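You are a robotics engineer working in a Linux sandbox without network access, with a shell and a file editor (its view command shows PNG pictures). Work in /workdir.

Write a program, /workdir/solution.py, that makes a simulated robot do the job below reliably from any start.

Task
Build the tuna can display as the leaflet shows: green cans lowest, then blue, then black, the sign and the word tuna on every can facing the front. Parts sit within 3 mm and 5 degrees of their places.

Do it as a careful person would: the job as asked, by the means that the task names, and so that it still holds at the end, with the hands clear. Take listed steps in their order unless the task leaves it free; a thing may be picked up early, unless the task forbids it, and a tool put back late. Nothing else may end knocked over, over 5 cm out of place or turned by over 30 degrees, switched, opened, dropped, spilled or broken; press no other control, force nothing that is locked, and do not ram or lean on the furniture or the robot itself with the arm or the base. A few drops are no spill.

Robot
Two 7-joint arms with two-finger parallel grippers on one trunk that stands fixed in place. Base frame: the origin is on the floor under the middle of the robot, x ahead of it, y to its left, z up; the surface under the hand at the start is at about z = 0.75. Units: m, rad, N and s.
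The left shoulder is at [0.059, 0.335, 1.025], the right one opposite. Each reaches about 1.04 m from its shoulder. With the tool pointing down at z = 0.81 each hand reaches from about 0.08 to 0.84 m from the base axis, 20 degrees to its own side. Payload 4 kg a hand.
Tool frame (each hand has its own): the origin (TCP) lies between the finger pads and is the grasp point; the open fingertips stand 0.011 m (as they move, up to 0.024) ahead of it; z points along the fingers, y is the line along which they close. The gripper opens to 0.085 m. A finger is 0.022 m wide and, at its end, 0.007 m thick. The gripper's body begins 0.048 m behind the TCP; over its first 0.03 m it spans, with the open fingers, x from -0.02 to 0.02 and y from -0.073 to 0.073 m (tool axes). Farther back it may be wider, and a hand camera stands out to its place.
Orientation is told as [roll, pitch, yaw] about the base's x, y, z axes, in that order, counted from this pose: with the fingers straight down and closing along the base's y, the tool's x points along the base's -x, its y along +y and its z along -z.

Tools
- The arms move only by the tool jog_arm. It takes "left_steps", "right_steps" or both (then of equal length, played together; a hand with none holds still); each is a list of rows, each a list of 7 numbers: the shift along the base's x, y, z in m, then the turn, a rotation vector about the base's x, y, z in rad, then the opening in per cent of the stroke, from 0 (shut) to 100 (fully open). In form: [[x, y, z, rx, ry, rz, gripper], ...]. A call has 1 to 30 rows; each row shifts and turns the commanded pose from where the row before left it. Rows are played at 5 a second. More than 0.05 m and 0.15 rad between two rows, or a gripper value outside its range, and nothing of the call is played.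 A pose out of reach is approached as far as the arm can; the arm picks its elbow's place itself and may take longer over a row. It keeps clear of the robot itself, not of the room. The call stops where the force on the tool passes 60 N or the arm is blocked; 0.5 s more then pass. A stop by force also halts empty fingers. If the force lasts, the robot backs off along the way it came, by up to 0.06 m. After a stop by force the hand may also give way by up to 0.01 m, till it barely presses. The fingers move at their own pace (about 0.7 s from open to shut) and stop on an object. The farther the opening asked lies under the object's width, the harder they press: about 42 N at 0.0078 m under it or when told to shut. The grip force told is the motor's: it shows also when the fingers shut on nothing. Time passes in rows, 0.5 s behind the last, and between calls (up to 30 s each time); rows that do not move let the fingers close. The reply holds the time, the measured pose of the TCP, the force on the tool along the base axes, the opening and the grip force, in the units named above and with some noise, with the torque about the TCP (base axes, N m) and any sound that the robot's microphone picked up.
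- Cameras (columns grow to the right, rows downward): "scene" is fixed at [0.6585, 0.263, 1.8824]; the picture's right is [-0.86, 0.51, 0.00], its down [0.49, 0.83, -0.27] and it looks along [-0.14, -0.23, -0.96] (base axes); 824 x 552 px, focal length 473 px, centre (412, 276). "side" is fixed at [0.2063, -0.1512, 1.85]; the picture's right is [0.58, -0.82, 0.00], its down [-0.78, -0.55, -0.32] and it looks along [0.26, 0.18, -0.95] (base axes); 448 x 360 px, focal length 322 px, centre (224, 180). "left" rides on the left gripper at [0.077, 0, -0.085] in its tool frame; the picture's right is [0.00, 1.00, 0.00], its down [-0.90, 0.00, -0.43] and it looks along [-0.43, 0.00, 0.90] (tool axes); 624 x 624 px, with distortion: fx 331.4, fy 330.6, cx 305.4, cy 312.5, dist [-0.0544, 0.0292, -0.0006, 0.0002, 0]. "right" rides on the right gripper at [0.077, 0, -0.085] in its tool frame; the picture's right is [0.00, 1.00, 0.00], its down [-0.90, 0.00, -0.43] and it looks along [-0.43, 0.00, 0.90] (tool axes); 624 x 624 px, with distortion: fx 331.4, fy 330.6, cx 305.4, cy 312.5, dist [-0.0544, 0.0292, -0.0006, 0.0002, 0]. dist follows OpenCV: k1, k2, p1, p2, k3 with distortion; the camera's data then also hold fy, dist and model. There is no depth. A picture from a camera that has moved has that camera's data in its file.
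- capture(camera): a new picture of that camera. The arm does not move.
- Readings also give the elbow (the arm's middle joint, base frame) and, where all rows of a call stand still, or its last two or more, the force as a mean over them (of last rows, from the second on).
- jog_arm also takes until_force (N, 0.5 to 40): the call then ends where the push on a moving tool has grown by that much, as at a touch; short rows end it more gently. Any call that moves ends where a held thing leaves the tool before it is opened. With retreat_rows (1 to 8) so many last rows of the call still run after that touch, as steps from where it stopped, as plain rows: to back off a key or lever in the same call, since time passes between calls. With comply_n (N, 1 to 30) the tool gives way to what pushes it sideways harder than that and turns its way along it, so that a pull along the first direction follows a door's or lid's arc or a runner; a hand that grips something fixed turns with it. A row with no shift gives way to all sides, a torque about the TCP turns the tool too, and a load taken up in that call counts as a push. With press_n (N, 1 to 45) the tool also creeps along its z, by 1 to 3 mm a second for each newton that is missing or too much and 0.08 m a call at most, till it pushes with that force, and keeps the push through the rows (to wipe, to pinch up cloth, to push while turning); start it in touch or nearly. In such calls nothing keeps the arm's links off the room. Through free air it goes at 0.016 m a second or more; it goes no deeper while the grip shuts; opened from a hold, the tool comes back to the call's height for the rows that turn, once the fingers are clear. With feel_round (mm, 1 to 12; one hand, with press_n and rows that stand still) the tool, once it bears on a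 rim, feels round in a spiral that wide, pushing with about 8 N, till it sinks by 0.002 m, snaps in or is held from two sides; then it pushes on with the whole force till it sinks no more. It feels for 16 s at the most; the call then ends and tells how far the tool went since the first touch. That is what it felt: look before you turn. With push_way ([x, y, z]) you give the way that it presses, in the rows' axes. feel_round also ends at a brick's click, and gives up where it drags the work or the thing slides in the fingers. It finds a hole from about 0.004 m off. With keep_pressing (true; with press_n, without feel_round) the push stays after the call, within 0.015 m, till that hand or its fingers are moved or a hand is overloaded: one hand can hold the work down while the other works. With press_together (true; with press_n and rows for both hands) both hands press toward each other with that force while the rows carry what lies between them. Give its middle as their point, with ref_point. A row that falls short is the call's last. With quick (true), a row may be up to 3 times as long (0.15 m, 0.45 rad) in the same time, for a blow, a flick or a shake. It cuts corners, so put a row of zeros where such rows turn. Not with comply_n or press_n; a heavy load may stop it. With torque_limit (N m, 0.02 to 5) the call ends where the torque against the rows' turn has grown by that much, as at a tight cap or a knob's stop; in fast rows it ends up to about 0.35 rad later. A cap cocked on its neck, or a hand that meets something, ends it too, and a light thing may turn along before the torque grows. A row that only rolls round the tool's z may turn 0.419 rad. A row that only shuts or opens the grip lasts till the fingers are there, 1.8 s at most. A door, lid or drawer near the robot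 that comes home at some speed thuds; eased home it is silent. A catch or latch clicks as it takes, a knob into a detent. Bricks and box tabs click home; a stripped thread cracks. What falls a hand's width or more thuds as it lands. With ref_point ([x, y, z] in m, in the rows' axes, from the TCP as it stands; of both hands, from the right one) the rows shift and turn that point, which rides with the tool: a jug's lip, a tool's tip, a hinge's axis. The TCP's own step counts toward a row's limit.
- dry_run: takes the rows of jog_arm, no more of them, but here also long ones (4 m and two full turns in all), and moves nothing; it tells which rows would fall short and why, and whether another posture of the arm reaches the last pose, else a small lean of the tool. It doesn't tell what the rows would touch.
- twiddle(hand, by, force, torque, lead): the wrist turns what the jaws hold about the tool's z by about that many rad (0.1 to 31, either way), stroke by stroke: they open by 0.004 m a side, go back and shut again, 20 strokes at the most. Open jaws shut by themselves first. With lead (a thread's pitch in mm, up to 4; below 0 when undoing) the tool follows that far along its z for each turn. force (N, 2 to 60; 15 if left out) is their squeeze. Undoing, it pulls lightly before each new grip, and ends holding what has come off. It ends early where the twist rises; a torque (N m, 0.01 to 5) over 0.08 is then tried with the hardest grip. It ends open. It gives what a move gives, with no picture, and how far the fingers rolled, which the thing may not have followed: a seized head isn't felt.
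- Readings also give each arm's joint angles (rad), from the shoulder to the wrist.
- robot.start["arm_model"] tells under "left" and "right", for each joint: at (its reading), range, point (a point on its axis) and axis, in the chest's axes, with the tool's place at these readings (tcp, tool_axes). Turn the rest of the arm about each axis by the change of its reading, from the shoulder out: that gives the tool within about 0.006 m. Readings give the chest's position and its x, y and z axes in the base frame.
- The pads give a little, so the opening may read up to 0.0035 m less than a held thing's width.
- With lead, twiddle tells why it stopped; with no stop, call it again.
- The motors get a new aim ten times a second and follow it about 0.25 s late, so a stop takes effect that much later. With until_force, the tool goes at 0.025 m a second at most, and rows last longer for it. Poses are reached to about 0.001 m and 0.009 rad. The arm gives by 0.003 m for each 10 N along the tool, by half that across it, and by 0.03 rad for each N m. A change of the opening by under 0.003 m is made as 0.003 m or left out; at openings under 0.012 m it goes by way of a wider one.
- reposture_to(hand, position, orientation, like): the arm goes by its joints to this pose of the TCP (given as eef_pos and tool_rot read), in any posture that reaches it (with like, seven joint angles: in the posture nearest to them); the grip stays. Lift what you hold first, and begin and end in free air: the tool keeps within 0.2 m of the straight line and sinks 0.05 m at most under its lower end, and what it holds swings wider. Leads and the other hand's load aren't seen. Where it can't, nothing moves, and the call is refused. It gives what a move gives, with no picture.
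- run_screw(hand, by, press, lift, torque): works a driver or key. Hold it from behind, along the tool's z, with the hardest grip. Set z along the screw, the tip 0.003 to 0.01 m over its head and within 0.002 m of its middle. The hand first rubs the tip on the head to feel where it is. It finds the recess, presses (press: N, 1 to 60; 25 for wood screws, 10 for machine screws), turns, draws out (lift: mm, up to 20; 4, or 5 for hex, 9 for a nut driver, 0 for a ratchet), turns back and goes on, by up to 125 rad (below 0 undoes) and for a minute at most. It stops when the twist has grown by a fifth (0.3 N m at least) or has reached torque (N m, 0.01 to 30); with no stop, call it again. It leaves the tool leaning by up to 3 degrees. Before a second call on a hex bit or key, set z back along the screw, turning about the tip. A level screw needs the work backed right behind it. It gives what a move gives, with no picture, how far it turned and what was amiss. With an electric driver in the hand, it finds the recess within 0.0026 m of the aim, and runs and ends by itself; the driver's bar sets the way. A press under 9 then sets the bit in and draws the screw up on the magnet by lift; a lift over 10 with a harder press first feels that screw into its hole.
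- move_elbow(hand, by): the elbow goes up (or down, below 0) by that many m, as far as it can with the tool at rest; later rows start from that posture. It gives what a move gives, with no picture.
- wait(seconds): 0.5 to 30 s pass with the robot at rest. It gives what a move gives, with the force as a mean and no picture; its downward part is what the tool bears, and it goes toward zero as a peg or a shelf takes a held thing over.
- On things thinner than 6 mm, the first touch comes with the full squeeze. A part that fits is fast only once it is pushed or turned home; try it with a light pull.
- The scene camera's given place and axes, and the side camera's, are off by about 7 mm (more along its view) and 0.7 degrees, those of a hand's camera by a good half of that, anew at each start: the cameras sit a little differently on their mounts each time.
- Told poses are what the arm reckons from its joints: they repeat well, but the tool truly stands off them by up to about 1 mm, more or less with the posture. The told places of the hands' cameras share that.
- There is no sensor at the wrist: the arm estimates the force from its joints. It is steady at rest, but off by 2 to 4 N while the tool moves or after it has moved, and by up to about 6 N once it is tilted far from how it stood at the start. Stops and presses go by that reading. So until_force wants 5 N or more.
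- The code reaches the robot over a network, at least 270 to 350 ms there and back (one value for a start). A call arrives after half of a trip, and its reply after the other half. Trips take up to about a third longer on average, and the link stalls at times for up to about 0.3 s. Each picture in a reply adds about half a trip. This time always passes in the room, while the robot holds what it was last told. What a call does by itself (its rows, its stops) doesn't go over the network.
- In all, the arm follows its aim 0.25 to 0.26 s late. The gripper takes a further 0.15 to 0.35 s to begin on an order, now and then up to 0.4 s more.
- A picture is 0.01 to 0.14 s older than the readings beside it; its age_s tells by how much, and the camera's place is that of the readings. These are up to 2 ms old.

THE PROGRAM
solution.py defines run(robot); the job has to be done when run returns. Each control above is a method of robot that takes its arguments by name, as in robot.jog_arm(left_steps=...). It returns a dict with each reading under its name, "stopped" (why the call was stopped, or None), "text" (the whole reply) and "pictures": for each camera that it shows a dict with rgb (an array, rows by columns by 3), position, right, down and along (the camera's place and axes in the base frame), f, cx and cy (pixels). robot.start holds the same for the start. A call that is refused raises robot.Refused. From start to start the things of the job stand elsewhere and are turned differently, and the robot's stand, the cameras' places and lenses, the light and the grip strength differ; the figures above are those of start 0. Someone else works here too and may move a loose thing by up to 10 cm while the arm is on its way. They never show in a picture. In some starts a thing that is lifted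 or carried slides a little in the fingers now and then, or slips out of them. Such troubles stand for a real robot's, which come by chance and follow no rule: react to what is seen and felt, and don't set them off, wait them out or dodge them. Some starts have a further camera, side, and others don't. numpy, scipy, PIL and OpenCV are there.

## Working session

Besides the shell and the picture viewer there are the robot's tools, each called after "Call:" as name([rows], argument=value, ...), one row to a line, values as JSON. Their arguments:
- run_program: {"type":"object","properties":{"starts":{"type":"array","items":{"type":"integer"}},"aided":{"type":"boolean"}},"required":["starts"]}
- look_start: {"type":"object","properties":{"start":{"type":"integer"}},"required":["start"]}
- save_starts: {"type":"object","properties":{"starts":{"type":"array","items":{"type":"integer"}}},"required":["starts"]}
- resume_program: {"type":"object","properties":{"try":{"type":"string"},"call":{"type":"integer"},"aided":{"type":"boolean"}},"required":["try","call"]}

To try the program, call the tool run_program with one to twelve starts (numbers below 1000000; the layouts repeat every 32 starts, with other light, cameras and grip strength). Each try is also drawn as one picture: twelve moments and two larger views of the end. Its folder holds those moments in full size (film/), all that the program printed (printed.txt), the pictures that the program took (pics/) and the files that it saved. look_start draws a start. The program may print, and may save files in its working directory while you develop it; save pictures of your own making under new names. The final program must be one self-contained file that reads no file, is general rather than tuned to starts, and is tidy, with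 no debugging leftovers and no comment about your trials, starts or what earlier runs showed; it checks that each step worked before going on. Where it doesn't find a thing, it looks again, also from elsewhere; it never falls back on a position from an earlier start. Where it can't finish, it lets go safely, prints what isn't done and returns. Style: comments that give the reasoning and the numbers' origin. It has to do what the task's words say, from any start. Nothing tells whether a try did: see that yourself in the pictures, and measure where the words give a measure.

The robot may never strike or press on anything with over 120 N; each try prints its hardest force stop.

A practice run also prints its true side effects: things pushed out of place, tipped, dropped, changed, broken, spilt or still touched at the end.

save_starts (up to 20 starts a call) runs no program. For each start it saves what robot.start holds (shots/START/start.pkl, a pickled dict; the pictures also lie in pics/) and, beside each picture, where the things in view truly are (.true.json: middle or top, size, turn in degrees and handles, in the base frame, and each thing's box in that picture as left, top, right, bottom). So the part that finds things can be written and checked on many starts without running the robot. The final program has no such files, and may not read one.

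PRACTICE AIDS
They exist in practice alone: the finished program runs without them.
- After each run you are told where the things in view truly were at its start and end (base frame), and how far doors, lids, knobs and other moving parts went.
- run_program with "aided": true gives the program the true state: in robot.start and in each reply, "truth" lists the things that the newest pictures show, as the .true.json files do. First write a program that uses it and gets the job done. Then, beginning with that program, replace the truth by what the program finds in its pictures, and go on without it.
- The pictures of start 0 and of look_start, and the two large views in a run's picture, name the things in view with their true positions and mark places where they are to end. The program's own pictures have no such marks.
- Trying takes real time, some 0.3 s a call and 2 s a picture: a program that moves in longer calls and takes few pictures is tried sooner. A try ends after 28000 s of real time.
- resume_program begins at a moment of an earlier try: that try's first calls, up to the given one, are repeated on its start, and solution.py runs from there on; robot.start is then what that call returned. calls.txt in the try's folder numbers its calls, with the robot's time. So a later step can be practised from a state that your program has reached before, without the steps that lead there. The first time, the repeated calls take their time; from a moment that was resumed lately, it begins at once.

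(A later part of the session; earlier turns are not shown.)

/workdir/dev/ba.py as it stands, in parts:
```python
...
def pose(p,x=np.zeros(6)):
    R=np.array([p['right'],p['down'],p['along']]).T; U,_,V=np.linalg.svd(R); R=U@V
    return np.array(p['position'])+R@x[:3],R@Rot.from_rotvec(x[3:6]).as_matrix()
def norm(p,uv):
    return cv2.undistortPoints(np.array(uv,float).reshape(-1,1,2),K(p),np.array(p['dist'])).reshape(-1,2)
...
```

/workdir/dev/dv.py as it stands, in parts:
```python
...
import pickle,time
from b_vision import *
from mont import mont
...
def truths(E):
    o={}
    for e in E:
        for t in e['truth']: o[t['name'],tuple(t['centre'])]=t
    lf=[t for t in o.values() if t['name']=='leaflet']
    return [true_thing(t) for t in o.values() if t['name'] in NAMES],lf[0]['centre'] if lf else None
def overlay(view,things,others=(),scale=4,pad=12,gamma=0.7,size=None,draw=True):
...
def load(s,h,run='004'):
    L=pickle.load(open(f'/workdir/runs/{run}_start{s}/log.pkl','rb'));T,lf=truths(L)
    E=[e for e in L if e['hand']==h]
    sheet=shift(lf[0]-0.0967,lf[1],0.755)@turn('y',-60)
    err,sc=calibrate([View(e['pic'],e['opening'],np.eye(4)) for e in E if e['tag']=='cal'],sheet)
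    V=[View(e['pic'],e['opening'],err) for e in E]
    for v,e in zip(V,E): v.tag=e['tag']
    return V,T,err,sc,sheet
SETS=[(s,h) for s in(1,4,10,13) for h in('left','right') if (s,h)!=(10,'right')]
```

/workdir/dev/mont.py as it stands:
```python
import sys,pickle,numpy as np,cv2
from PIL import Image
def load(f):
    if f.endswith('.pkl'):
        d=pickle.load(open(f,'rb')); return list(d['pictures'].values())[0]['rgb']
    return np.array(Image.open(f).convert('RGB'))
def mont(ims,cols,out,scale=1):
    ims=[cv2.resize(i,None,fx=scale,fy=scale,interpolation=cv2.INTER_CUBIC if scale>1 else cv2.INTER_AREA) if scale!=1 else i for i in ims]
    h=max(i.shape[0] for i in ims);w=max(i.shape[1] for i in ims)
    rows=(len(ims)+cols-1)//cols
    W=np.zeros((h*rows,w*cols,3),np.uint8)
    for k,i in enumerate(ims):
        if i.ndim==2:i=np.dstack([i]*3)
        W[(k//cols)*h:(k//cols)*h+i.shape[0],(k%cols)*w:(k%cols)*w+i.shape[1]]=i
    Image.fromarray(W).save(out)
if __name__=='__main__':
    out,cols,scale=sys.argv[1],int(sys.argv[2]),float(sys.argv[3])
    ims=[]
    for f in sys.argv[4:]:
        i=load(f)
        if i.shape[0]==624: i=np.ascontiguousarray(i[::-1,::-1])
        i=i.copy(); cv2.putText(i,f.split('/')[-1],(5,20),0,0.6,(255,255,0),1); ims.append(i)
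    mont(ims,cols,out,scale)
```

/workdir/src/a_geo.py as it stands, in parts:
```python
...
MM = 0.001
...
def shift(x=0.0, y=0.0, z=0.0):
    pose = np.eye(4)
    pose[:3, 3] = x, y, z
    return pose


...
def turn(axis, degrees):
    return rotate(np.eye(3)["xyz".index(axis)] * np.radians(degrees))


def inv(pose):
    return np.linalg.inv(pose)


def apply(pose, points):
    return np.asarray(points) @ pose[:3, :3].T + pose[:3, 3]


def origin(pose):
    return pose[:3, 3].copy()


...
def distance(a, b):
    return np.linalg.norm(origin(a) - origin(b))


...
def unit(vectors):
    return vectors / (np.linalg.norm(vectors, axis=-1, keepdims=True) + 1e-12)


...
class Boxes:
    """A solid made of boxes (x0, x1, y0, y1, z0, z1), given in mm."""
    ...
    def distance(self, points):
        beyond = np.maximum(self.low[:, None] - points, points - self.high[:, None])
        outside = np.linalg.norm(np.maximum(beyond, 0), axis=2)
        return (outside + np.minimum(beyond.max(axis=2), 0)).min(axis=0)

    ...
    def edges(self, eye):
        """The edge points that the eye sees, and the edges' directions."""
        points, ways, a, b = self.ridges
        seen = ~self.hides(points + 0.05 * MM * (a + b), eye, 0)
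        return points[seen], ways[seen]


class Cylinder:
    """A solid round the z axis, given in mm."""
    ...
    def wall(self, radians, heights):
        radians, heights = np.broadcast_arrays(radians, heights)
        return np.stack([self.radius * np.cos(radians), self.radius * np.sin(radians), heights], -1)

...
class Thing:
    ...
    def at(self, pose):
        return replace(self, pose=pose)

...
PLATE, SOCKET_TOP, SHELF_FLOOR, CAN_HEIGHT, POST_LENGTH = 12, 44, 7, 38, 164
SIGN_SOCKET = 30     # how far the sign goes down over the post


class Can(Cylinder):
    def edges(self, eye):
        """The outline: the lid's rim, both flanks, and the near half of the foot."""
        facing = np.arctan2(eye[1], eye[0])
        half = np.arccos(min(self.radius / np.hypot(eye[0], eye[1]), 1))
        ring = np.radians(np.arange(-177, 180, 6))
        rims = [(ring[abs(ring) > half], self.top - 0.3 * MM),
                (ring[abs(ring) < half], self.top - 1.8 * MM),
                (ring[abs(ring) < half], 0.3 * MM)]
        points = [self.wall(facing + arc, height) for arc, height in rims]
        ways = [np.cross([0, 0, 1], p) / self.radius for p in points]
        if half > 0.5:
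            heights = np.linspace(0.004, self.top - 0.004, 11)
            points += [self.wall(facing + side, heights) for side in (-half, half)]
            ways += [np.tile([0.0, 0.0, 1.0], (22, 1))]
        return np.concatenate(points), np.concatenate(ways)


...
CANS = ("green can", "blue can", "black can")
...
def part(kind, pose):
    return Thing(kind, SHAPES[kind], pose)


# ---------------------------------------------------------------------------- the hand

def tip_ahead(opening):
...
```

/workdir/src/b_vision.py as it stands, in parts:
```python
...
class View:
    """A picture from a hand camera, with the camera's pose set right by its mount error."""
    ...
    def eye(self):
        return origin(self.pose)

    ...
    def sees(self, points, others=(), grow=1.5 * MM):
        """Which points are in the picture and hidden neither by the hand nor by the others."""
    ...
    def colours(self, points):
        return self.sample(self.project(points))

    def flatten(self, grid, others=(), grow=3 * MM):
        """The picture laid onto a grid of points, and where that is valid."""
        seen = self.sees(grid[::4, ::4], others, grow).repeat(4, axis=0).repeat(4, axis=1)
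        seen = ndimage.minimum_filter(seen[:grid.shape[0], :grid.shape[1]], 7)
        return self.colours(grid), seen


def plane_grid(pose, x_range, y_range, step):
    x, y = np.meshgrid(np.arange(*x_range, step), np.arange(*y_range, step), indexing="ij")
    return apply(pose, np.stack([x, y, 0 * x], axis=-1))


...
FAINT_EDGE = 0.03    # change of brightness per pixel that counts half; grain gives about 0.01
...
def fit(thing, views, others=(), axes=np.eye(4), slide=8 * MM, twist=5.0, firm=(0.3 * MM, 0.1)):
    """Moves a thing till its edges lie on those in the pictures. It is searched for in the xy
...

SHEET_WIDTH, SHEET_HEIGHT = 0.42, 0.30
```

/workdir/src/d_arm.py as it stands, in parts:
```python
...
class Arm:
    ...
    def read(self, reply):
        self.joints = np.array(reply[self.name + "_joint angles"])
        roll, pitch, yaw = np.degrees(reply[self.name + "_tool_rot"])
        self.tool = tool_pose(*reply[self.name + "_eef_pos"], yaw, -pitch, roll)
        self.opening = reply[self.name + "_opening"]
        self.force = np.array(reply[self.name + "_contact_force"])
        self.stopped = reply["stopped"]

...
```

View /workdir/dev/m.png

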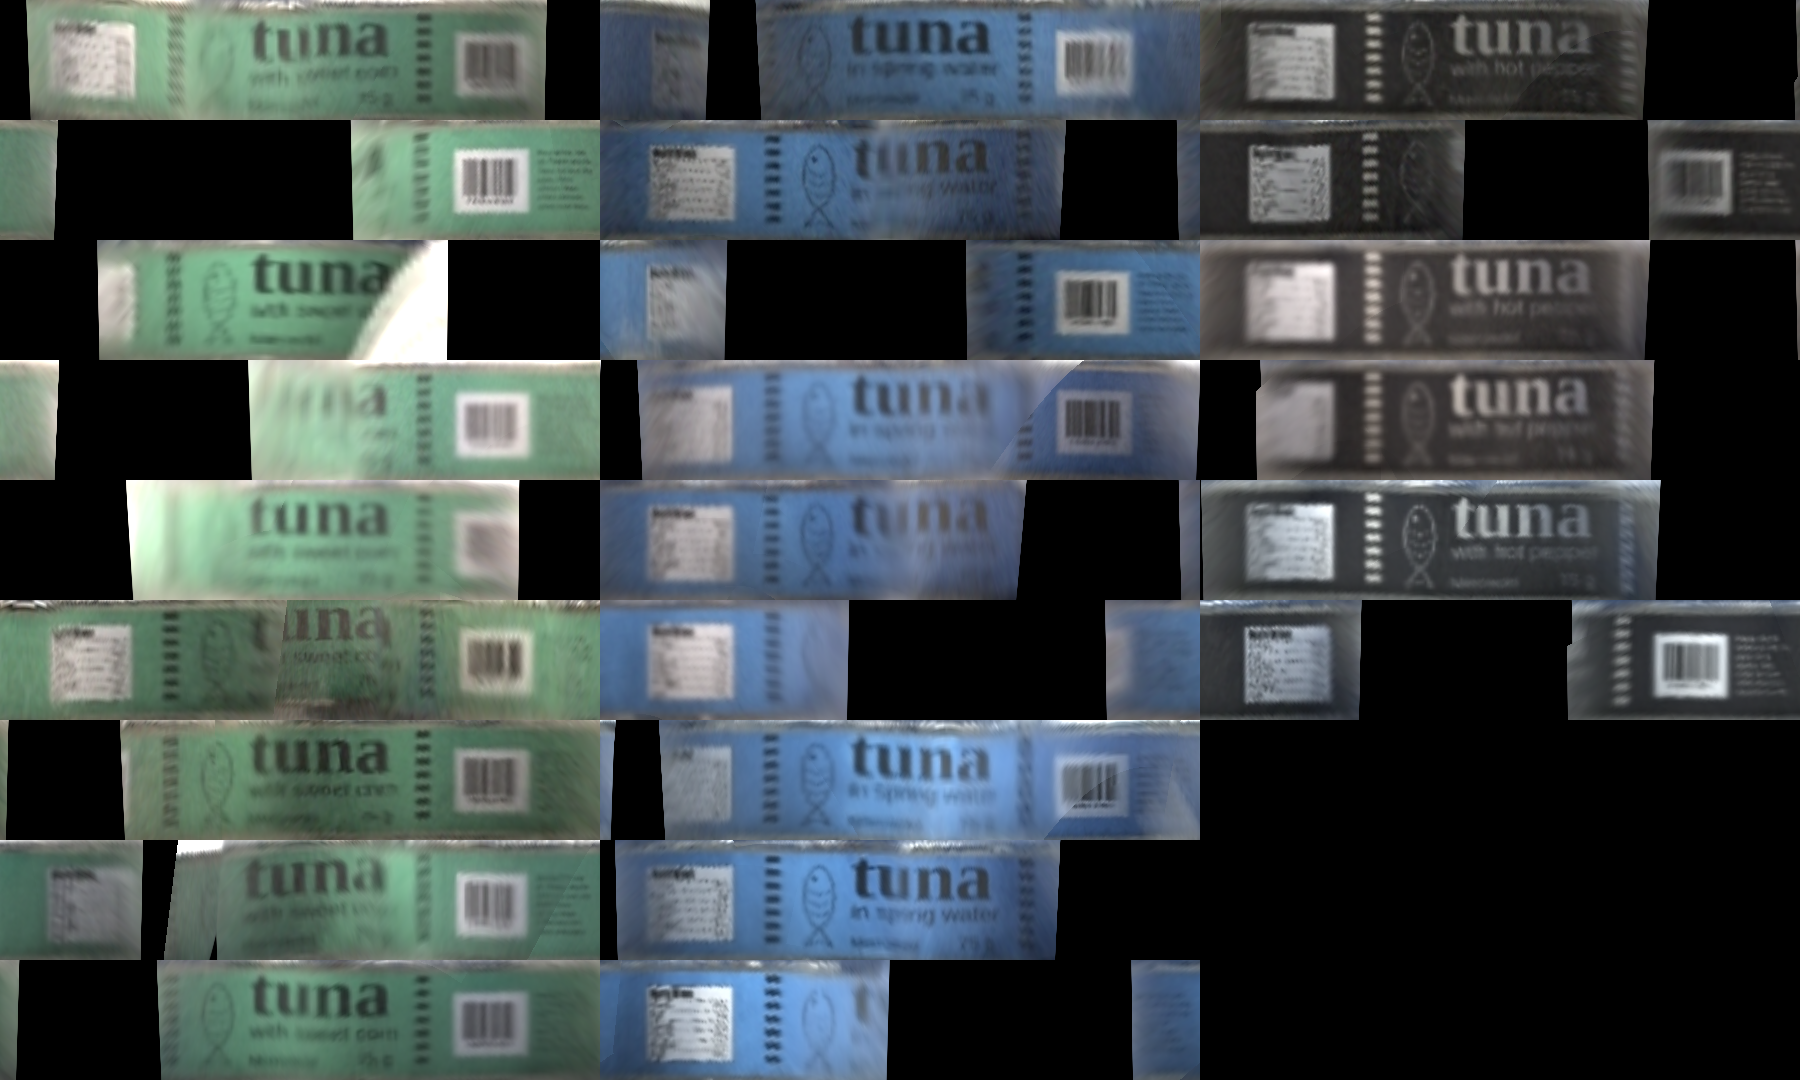

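```bash
cd /workdir/dev && cat >> dv.py <<'E'
import os
def quick(s,h):
    L=pickle.load(open(f'/workdir/runs/004_start{s}/log.pkl','rb'));T,lf=truths(L)
    err,sc=pickle.load(open('/workdir/dev/cal.pkl','rb'))[s,h]
    V=[]
    for e in L:
        if e['hand']==h: v=View(e['pic'],e['opening'],err);v.tag=e['tag'];v.T=truths([e])[0];V.append(v)
    return V,T,lf
E
cat > t.py <<'E'
from dv import *
ims=[];R=[]
for s,h in SETS:
    V,T,lf=quick(s,h)
    for v in V:
        if v.tag!='can':continue
        t=min((t for t in v.T if t.kind in CANS),key=lambda t:distance(t.pose,v.tool))
        f,q=fit(t,[v],[o for o in v.T if o is not t],twist=0)
        d=(origin(f.pose)-origin(t.pose))*1000;a=unit((origin(t.pose)-v.eye)*[1,1,0])
        R.append((distance(t.pose,v.pose),d@a,np.cross(a,d)[2],q,overlay(v,[f],size=440,gamma=0.8)))
R.sort(key=lambda r:r[0]);print(np.array([r[:4] for r in R]).T)
mont([r[4] for r in R[:12]],4,'m.png')
E
python3 t.py
```

```text
[[ 0.21  0.21  0.21  0.21  0.21  0.21  0.21  0.21  0.21  0.21  0.21  0.21  0.21  0.21  0.21  0.21  0.21  0.21  0.21  0.22  0.22  0.22  0.22  0.22  0.22  0.22  0.22  0.22  0.22  0.22  0.22]
 [ 0.73  0.17  0.53  0.91 -0.01  0.17 -0.29  0.85  0.36 -0.52 -0.57 -0.45 -0.51 -0.94 -0.21 -0.95  0.3   0.22  0.54  0.69  1.08  0.28  0.09 -0.58 -0.51 -0.36 -1.67  0.97  1.8   2.04  0.67]
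 [-0.76  0.72 -0.72  0.49  0.19 -0.26  0.6   0.02 -0.62 -0.82 -0.75  0.07  0.78 -0.08 -0.81 -0.27 -0.08  0.02 -0.58  0.19 -0.05 -0.85 -0.76 -1.55 -0.93 -1.63 -0.2  -0.15 -0.24  0.05 -0.09]
 [ 0.75  0.7   0.79  0.62  0.81  0.88  0.84  0.75  0.81  0.86  0.77  0.69  0.82  0.83  0.78  0.82  0.81  0.76  0.84  0.79  0.63  0.82  0.8   0.92  0.85  0.84  0.82  0.87  0.9   0.9   0.87]]
```

View /workdir/dev/m.png

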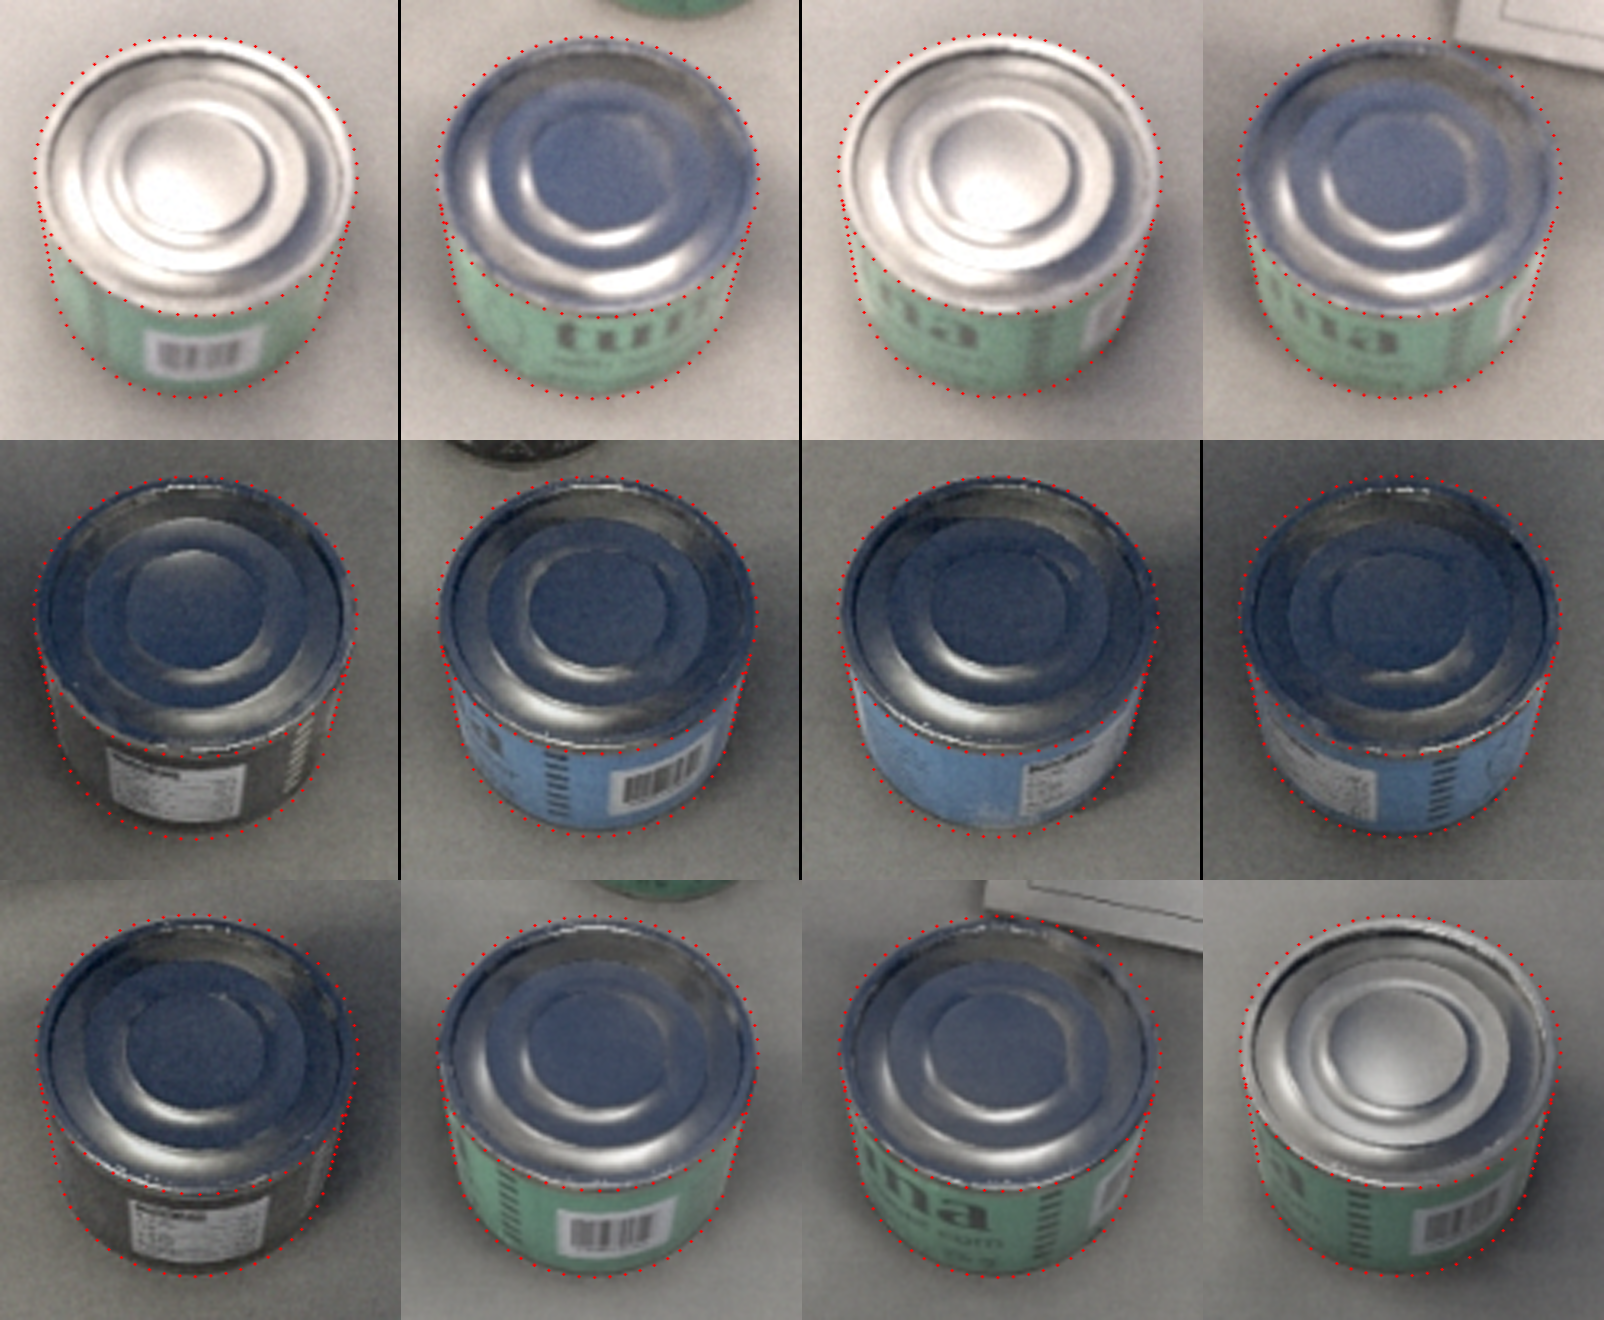

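```bash
cd /workdir/dev && cat > t.py <<'E'
from dv import *
ims=[]
for s,h in SETS[:4]:
    V,T,lf=quick(s,h);ims+=[np.ascontiguousarray(v.rgb[::-1,::-1].astype(np.uint8)) for v in V if v.tag in('room','survey')]
for s in (2,5,7,10):
    d=pickle.load(open(f'../shots/{s}/start.pkl','rb'))
    ims+=[np.ascontiguousarray(d['pictures'][h]['rgb'][::-1,::-1]) for h in('left','right')]
mont(ims,8,'m.png',0.36)
for s in range(16):
    d=pickle.load(open(f'../shots/{s}/start.pkl','rb'))
    print(s,*[np.array(d[h+k]) for h in('left','right') for k in('_eef_pos','_joint angles')])
print(d['arm_model']['left']['range'])
E
python3 t.py
```

```text
0 [0.49 0.24 1.05] [-0.16  0.36 -0.54  1.44  0.19  1.39  2.76] [ 0.49 -0.24  1.03] [-0.47  0.55 -1.11  1.48  0.49  1.42  2.48]
1 [0.46 0.29 1.07] [-0.61  0.39 -1.05  1.49  0.34  1.46  2.7 ] [ 0.53 -0.11  1.03] [ 0.12  0.59 -0.58  1.2   0.31  1.44  2.48]
2 [0.48 0.25 1.02] [-0.29  0.4  -0.7   1.54  0.26  1.3   2.7 ] [ 0.43 -0.15  1.08] [-0.07  0.33 -0.72  1.45  0.21  1.45  2.49]
3 [0.45 0.11 1.03] [ 0.14  0.39 -0.56  1.47  0.21  1.34  2.44] [ 0.44 -0.32  1.06] [-0.89  0.63 -1.58  1.58  0.63  1.57  2.44]
4 [0.43 0.17 1.1 ] [-0.    0.25 -0.55  1.45  0.13  1.48  2.6 ] [ 0.49 -0.24  1.02] [-0.45  0.53 -1.05  1.51  0.46  1.37  2.51]
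5 [0.51 0.18 1.04] [-0.13  0.51 -0.75  1.33  0.35  1.43  2.53] [ 0.42 -0.18  1.07] [-0.27  0.32 -0.91  1.53  0.26  1.41  2.49]
6 [0.51 0.18 1.05] [-0.07  0.49 -0.66  1.32  0.29  1.43  2.58] [ 0.5 -0.2  1. ] [-0.25  0.54 -0.87  1.46  0.42  1.33  2.49]
7 [0.44 0.13 1.06] [-0.04  0.38 -0.76  1.46  0.26  1.4   2.42] [ 0.42 -0.19  1.1 ] [-0.29  0.27 -0.87  1.48  0.2   1.49  2.56]
8 [0.53 0.13 1.01] [ 0.11  0.56 -0.53  1.27  0.28  1.38  2.51] [ 0.49 -0.24  1.04] [-0.48  0.53 -1.11  1.47  0.48  1.43  2.49]
9 [0.48 0.26 1.01] [-0.4   0.43 -0.83  1.58  0.33  1.27  2.66] [ 0.45 -0.11  1.09] [ 0.24  0.35 -0.42  1.32  0.14  1.5   2.5 ]
10 [0.45 0.09 1.04] [ 0.24  0.41 -0.46  1.42  0.18  1.36  2.44] [ 0.49 -0.35  1.01] [ 0.7   0.49  1.15  1.61 -0.46  1.34 -2.63]
11 [0.41 0.22 1.09] [-0.08  0.16 -0.47  1.57  0.07  1.44  2.75] [ 0.41 -0.2   1.09] [-0.52  0.38 -1.25  1.51  0.36  1.51  2.41]
12 [0.5  0.2  1.06] [-0.38  0.65 -1.25  1.34  0.62  1.57  2.34] [ 0.44 -0.14  1.08] [-0.01  0.35 -0.7   1.4   0.23  1.47  2.46]
13 [0.49 0.24 1.  ] [-0.17  0.4  -0.52  1.58  0.21  1.22  2.75] [ 0.49 -0.25  0.99] [-0.5   0.59 -1.12  1.59  0.54  1.31  2.44]
14 [0.44 0.14 1.05] [ 0.15  0.31 -0.43  1.52  0.13  1.34  2.56] [ 0.43 -0.17  1.08] [-0.16  0.3  -0.79  1.47  0.21  1.46  2.51]
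15 [0.48 0.25 1.03] [-0.28  0.4  -0.69  1.52  0.26  1.31  2.71] [ 0.52 -0.17  1.  ] [-0.13  0.57 -0.79  1.41  0.4   1.33  2.47]
[[-3.05433, 3.05433], [-2.19911, 2.19911], [-3.05433, 3.05433], [0.03491, 2.53073], [-3.05433, 3.05433], [-2.04204, 2.04204], [-3.05433, 3.05433]]
```

View /workdir/dev/m.png

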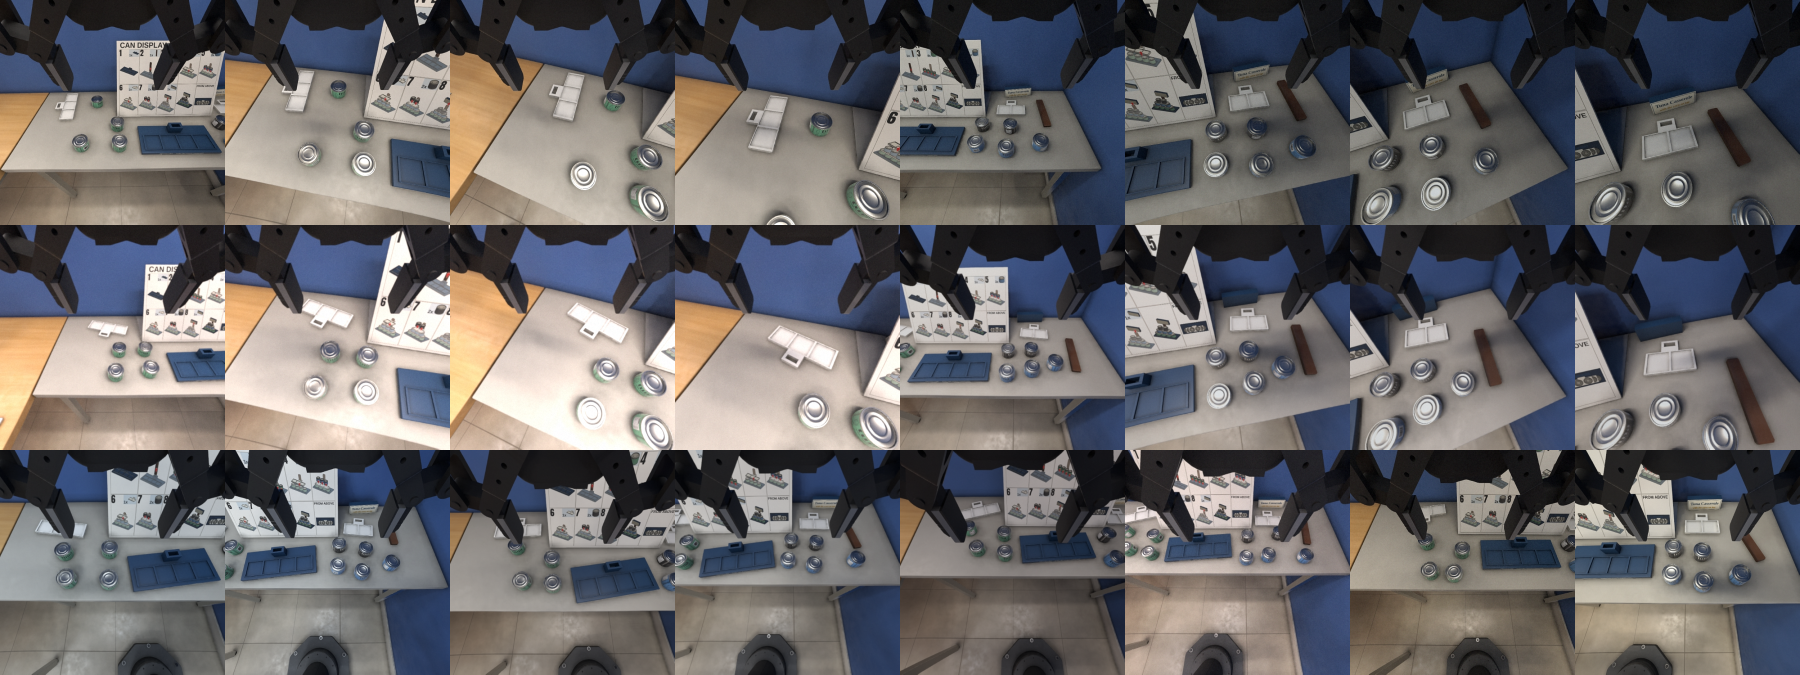

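```bash
cd /workdir && python3 - <<'E'
s=open('src/b_vision.py').read()
s=s.replace("\n\nSHEET_WIDTH, SHEET_HEIGHT = 0.42, 0.30\n","\n\n")
open('src/b_vision.py','w').write(s)
s=open('src/a_geo.py').read()
s=s.replace('''            points += [self.wall(facing + side, heights) for side in (-half, half)]''','''            points += [LABEL.wall(facing + side, heights) for side in (-half, half)]''')
s=s.replace('''class Can(Cylinder):''','''LABEL = Cylinder(25.5, 2, 36)  # a can's wall lies 1 mm inside its rims


class Can(Cylinder):''').replace("over the post\n\n\nLABEL","over the post\nLABEL")
s=s.replace('''# ---------------------------------------------------------------------------- the hand
''','''# The bench has its origin at the middle of its back edge. Walls run along that edge and the
# right one. The leaflet leans back by 30 degrees on a stand; SHEET is its face, from the foot up.
TABLE_Z = 0.75
BENCH = Boxes((-410, 0, -600, 600, -25, 0), spacing=12)
SHEET = shift(-0.193, 0, 0.005) @ turn("y", -60)
SHEET_WIDTH, SHEET_HEIGHT = 0.42, 0.30
LEAFLET = Boxes((0, 300, -210, 210, -270, 0))
WALLS = Boxes((0, 500, -1000, 2000, -750, 2000), (-2000, 500, -1000, -600, -750, 2000))


# ---------------------------------------------------------------------------- the hand
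''')
s=s.rstrip('\n')+'\n\n\n'
open('src/a_geo.py','w').write(s)
E
cat > src/c_find.py <<'E'
from b_vision import *  # DEV
# ---------------------------------------------------------------------------- finding things

class Search:
    """Slides outlines over a patch of the table. For each height, all pictures are laid onto
    the level plane there: only edges that truly are at that height come to lie on each other."""

    def __init__(self, views, x_range, y_range, step, others=()):
        self.views, self.step, self.others = views, step, others
        self.grid = plane_grid(np.eye(4), x_range, y_range, step)
        self.fields = {}

    def field(self, level):
        """The edges at a height, as complex numbers whose angle is twice their direction."""
        if level not in self.fields:
            total, count = 0, 0.3
            for view in self.views:
                rgb, seen = view.flatten(self.grid + [0, 0, level * self.step], self.others)
                rgb = cv2.GaussianBlur(rgb, None, 0.8)
                dx, dy = np.gradient(rgb, axis=(0, 1))
                faint = FAINT_EDGE * (cv2.blur(rgb.mean(axis=2), (7, 7)) + 20)
                edge = ((dy - 1j * dx) ** 2).mean(axis=2) / ((dx ** 2 + dy ** 2).mean(axis=2) + faint ** 2)
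                total, count = total + seen * edge, count + seen
            self.fields[level] = (total / count).astype(np.complex64)
        return self.fields[level]

    def best(self, guesses, count):
        """The best places for a thing, which is given over the origin in each way it may lie."""
        rows, columns = self.grid.shape[:2]
        scores = np.zeros((len(guesses), rows, columns), np.float32)
        for score, guess in zip(scores, guesses):
            points, ways = guess.shape.edges(apply(inv(guess.pose), [-1, 0, TABLE_Z + 2]))
            points, ways = apply(guess.pose, points), ways @ guess.pose[:3, :3].T
            level = np.flatnonzero(abs(ways[:, 2]) < 0.5)
            some = level[::1 + len(level) // 90]
            for (i, j, k), (x, y, _) in zip(np.rint(points[some] / self.step).astype(int), ways[some]):
                moved = self.field(k)[max(i, 0):max(rows + i, 0), max(j, 0):max(columns + j, 0)]
                score[max(-i, 0):max(rows - i, 0), max(-j, 0):max(columns - j, 0)] += (
                    moved * np.complex64((x - 1j * y) ** 2 / len(some))).real
        top = scores.max(axis=0)
        peaks = np.argwhere((top == ndimage.maximum_filter(top, 9)) & (top > 0.15))
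        peaks = sorted(map(tuple, peaks), key=lambda peak: -top[peak])[:count]
        guesses = [guesses[scores[:, i, j].argmax()] for i, j in peaks]
        self.last = [top[p] for p in peaks]  # DEV
        return [guess.at(shift(*self.grid[peak]) @ guess.pose) for guess, peak in zip(guesses, peaks)]


def find_bench(views):
    search = Search(views, (0.2, 1.2), (-0.9, 0.9), 6 * MM)
    guesses = search.best([Thing("bench", BENCH, shift(z=TABLE_Z))], 3)
    fits = [fit(guess, views, slide=0.02, twist=0) for guess in guesses]
    return max(fits, key=lambda found: found[1], default=(None, 0.0))


E
cd dev; sed -i 's/from b_vision import \*/from c_find import */' dv.py; cat > t.py <<'E'
from dv import *
import json
for s in range(16):
    d=pickle.load(open(f'../shots/{s}/start.pkl','rb'))
    lf=[t for t in json.load(open(f'../shots/{s}/pics/000_left.true.json'))['things'] if t['name']=='leaflet']
    if not lf: lf=[t for t in json.load(open(f'../shots/{s}/pics/000_right.true.json'))['things'] if t['name']=='leaflet']
    t0=time.time();b,q=find_bench([View(d['pictures'][h],0.085,np.eye(4)) for h in('left','right')])
    print(s,round(q,2),(origin(b.pose)-(np.array(lf[0]['centre'])+[0.0965,0,-.133] if lf else 0))*1000,round(time.time()-t0,2))
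E
python3 t.py
```

```text
0 0.42 [ -1.67 -27.68   0.11] 0.19
1 0.64 [  1.   -21.99   0.11] 0.18
2 0.58 [ -0.89 -12.1   -0.07] 0.17
3 0.52 [ 915.53 -105.49  750.  ] 0.15
4 0.57 [  0.9  -23.31   0.04] 0.16
5 0.71 [ -1.71 -17.83  -0.05] 0.19
6 0.65 [-8.6  -3.7  -0.04] 0.17
7 0.4 [909.22 -36.25 750.01] 0.15
8 0.53 [-9.65  1.07  0.01] 0.17
9 0.5 [ 0.44 -7.65  0.13] 0.15
10 0.6 [  3.95 -24.66  -0.03] 0.18
11 0.59 [861.86  -3.79 750.01] 0.16
12 0.71 [961.07 -12.99 750.08] 0.15
13 0.55 [  4.38 220.66  -0.01] 0.17
14 0.48 [ -6.43 -21.6   -0.06] 0.15
15 0.6 [  3.56 -11.87   0.02] 0.18
```

```bash
cd /workdir/dev; cat > t.py <<'E'
from dv import *
ims=[]
for s in (1,4,13):
  for h in('left','right'):
    V,T,lf=quick(s,h);sg=1 if h=='left' else -1
    for v in [v for v in V if v.tag in('room','survey')][::2]:
        g=plane_grid(shift(lf[0]+0.0965,lf[1],.75),(-.45,.05),sorted((sg*.2,sg*.7)),0.001)
        im=np.clip(v.colours(g)*1.2,0,255).astype(np.uint8)
        im[450,::4]=im[40,::4]=(255,0,0);im[::4,400 if sg>0 else 100]=(255,0,0)
        ims.append(np.ascontiguousarray(im[::-1,::-1]))
mont(ims,4,'m.png',0.8)
E
python3 t.py
```

```text
(no output)
```

View /workdir/dev/m.png

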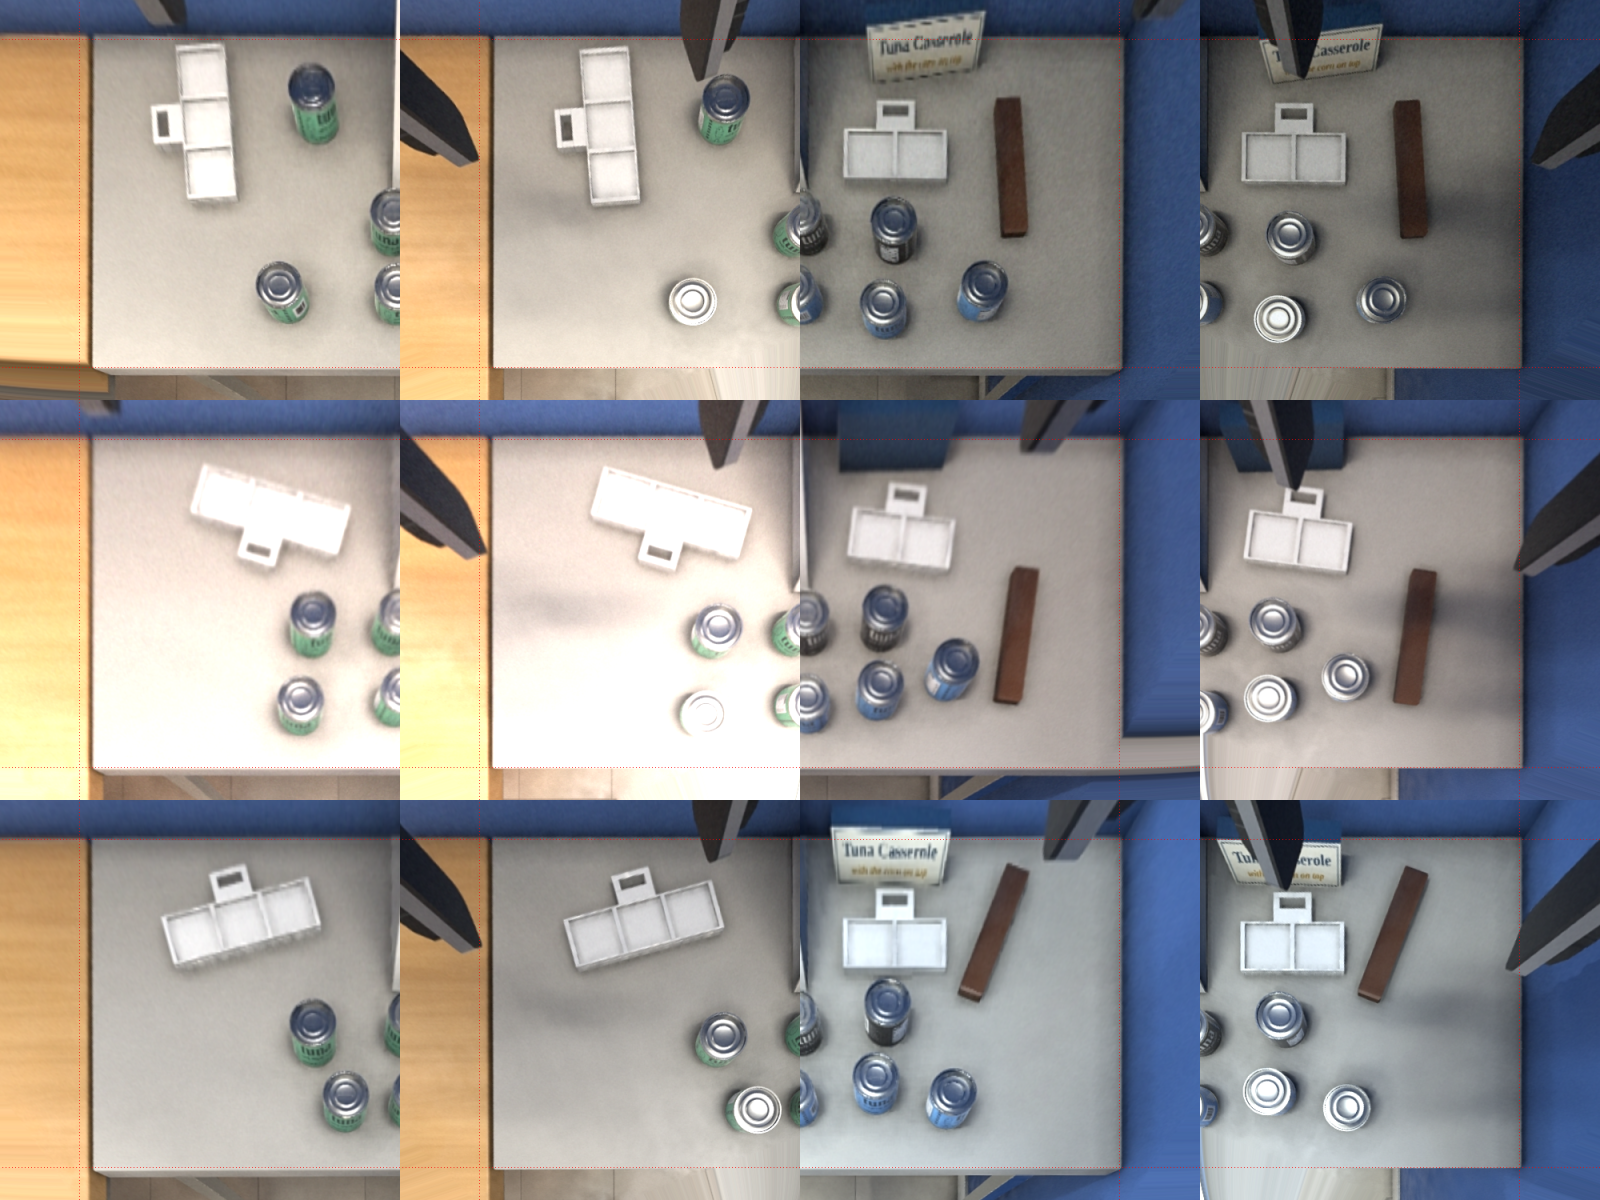

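```bash
cd /workdir && python3 - <<'E'
s=open('src/a_geo.py').read()
s=s.replace("Boxes((-410, 0, -600, 600, -25, 0), spacing=12)","Boxes((-415, 0, -603, 583, -25, 0), spacing=12)").replace("shift(-0.193, 0, 0.005)","shift(-0.196, 0, 0.005)").replace("-1000, -600, -750","-1000, -603, -750")
s=s.replace("# The bench has its origin at the middle of its back edge. Walls run along that edge and the\n# right one. The leaflet leans back by 30 degrees on a stand; SHEET is its face, from the foot up.","# The bench has its origin on its back edge, behind the leaflet's middle. Walls run along that\n# edge and the right one. The leaflet leans back by 30 degrees; SHEET is its face, from the foot.")
open('src/a_geo.py','w').write(s)
E
cd dev; cat > t.py <<'E'
from dv import *
import json
for s in range(16):
    d=pickle.load(open(f'../shots/{s}/start.pkl','rb'))
    lf=[t for c in('left','right','scene') for t in json.load(open(f'../shots/{s}/pics/000_{c}.true.json'))['things'] if t['name']=='leaflet']
    t0=time.time();b,q=find_bench([View(d['pictures'][h],0.085,np.eye(4)) for h in('left','right')])
    print(s,round(q,2),(origin(b.pose)-(np.array(lf[0]['centre'])+[0.0995,0,-.133] if lf else 0))*1000,round(time.time()-t0,2))
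for s,h in SETS:
    V,T,lf=quick(s,h);sg=1 if h=='left' else -1
    B=shift(lf[0]+.0995,lf[1],.75);leaf=Thing('leaflet',LEAFLET,B@SHEET)
    VV=[v for v in V if v.tag in('room','survey')]
    t0=time.time()
    S=Search(VV,(B[0,3]-.43,B[0,3]+.01),sorted((lf[1]+sg*.08,lf[1]+sg*.6)),2*MM,[leaf])
    for kind,n in (('green can',7),('long shelf',3)) if sg>0 else (('blue can',8),('short shelf',3),('post',3),('sign',8)):
        rest=shift(z=.756)@turn('y',90) if kind=='post' else shift(z=.75)
        G=[part(kind,turn('z',a)@rest) for a in ([0] if kind in CANS else range(0,360 if 'shelf' in kind else 180,4))]
        out=[]
        for g,sc in zip(S.best(G,n),S.last):
            f,q=fit(g,VV,[leaf],slide=4*MM,twist=0 if kind in CANS else 3)
            e=min(distance(f.pose,t.pose) for v in VV for t in v.T if t.kind==kind or (kind in CANS and t.kind in CANS))*1000
            out.append(f'{sc:.2f}/{q:.2f}'+(f'[{e:.1f}]' if e<30 else ''))
        print(s,kind,*out,round(time.time()-t0,1))
E
python3 t.py
```

```text
0 0.42 [ 0.12  4.81 -0.04] 0.19
1 0.64 [ 2.85 -4.33 -0.1 ] 0.18
2 0.66 [1.32 4.7  0.02] 0.17
3 0.43 [920.37 -88.84 750.05] 0.16
4 0.66 [ 2.88 -6.58  0.17] 0.15
5 0.74 [  0.3  -17.47  -0.09] 0.19
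6 0.67 [-6.91 18.17  0.12] 0.19
7 0.46 [910.84 -30.99 750.15] 0.16
8 0.59 [-7.73 15.58 -0.1 ] 0.17
9 0.52 [  2.41 -12.    -0.02] 0.16
10 0.64 [ 5.89 -7.77 -0.21] 0.18
11 0.68 [866.07   6.73 750.18] 0.16
12 0.73 [965.94   3.87 750.17] 0.15
13 0.54 [6.36 2.35 0.06] 0.17
14 0.43 [-4.13 -4.47 -0.08] 0.16
15 0.6 [ 5.62 10.36  0.1 ] 0.19
1 green can 0.74/0.85[1.2] 0.63/0.76[1.3] 0.61/0.74[1.3] 0.60/0.76[0.9] 0.32/0.42 0.28/0.35 0.28/0.36 0.5
1 long shelf 0.55/0.74[3.1] 0.49/0.63 0.35/0.44 1.5
1 blue can 0.69/0.81[0.9] 0.62/0.71[1.3] 0.58/0.77[0.7] 0.57/0.75[0.7] 0.57/0.74[1.2] 0.34/0.49 0.25/0.48 0.25/0.36 0.6
1 short shelf 0.63/0.79[1.0] 0.50/0.69 0.33/0.43 1.4
1 post 0.76/0.77[1.8] 0.41/0.23 0.40/0.71 1.8
1 sign 0.56/0.84[1.0] 0.48/0.62[23.5] 0.41/0.57[29.0] 0.39/0.32 0.38/0.31 0.38/0.28 0.38/0.30 0.37/0.23 2.5
4 green can 0.67/0.62[0.7] 0.64/0.69[1.0] 0.61/0.70[0.3] 0.52/0.58[0.6] 0.34/0.44 0.24/0.26 0.21/0.27 0.5
4 long shelf 0.53/0.60[0.7] 0.37/0.43 0.29/0.16 1.5
4 blue can 0.67/0.75[1.1] 0.67/0.63[1.0] 0.65/0.72[1.0] 0.59/0.70[1.9] 0.54/0.66[1.1] 0.32/0.23 0.31/0.42 0.20/0.34 0.6
4 short shelf 0.60/0.71[2.1] 0.40/0.50 0.28/0.27 1.4
4 post 0.60/0.78[0.9] 0.49/0.31 0.41/0.16 1.8
4 sign 0.53/0.73[1.4] 0.45/0.25 0.38/0.23 0.36/0.26 0.35/0.24 0.35/0.25 0.35/0.17 0.33/0.20 2.6
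10 green can 0.67/0.78[1.9] 0.65/0.73[1.6] 0.62/0.84[2.3] 0.57/0.77[1.3] 0.33/0.49 0.30/0.44 0.27/0.42 0.5
10 long shelf 0.52/0.79[3.0] 0.36/0.61 0.31/0.18 1.4
13 green can 0.65/0.73[0.2] 0.62/0.78[0.9] 0.61/0.77[0.5] 0.59/0.73[1.4] 0.31/0.41 0.26/0.43 0.21/0.46 0.5
13 long shelf 0.55/0.83[2.6] 0.45/0.66 0.29/0.47 1.4
13 blue can 0.66/0.79[1.0] 0.65/0.78[0.3] 0.61/0.68[0.9] 0.61/0.75[0.7] 0.55/0.79[0.4] 0.34/0.47 0.26/0.26 0.23/0.23 0.6
13 short shelf 0.64/0.80[1.4] 0.47/0.66 0.31/0.35 1.3
13 post 0.80/0.67[1.9] 0.51/0.47 0.49/0.47 1.8
13 sign 0.54/0.31 0.49/0.80[0.6] 0.43/0.29 0.38/0.29 0.37/0.57[24.4] 0.37/0.23 0.36/0.24 0.36/0.25 2.5
```

```bash
cd /workdir/dev; cat > t.py <<'E'
from dv import *
az=np.radians(np.arange(0,360,0.2));z=np.arange(38,0,-0.1)*MM
acc={k:0 for k in CANS};W={k:1e-9 for k in CANS};DATA=[]
for s,h in SETS:
    V,T,lf=quick(s,h)
    for i,v in enumerate(V):
        for t in v.T:
            if t.kind not in CANS or distance(t.pose,v.pose)>0.42: continue
            oth=[o for o in v.T if o is not t]
            if v.sees(t.skin,oth).mean()<0.9: continue
            f,q=fit(t,[v],oth,twist=0,slide=0.003)
            if q<0.55: continue
            DATA.append((s,h,i,t.kind,f.pose))
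            P=apply(f.pose,LABEL.wall(az[None],z[:,None]));N=unit((P-origin(f.pose))*[1,1,0])
            d=v.eye-P;r=np.linalg.norm(d,axis=2);c=(d*N).sum(2)/r
            w=(np.maximum(c-0.2,0)/r)**4;acc[t.kind]=acc[t.kind]+v.colours(P)*w[...,None];W[t.kind]=W[t.kind]+w
pickle.dump(DATA,open('cans.pkl','wb'));print(len(DATA))
ims=[]
for k in CANS:
    im=np.clip(1.5*acc[k]/W[k][...,None],0,255).astype(np.uint8)
    im[::8,::50]=(255,0,0);im[30::50,::8]=(255,0,0)
    for a in range(0,360,20):cv2.putText(im,str(a-180),(a*5+2,375),0,0.45,(255,255,0))
    for a in range(5,38,5):cv2.putText(im,str(a),(2,380-a*10),0,0.45,(255,255,0))
    ims.append(im)
mont(ims,1,'m.png')
E
python3 t.py
```

```text
216
```

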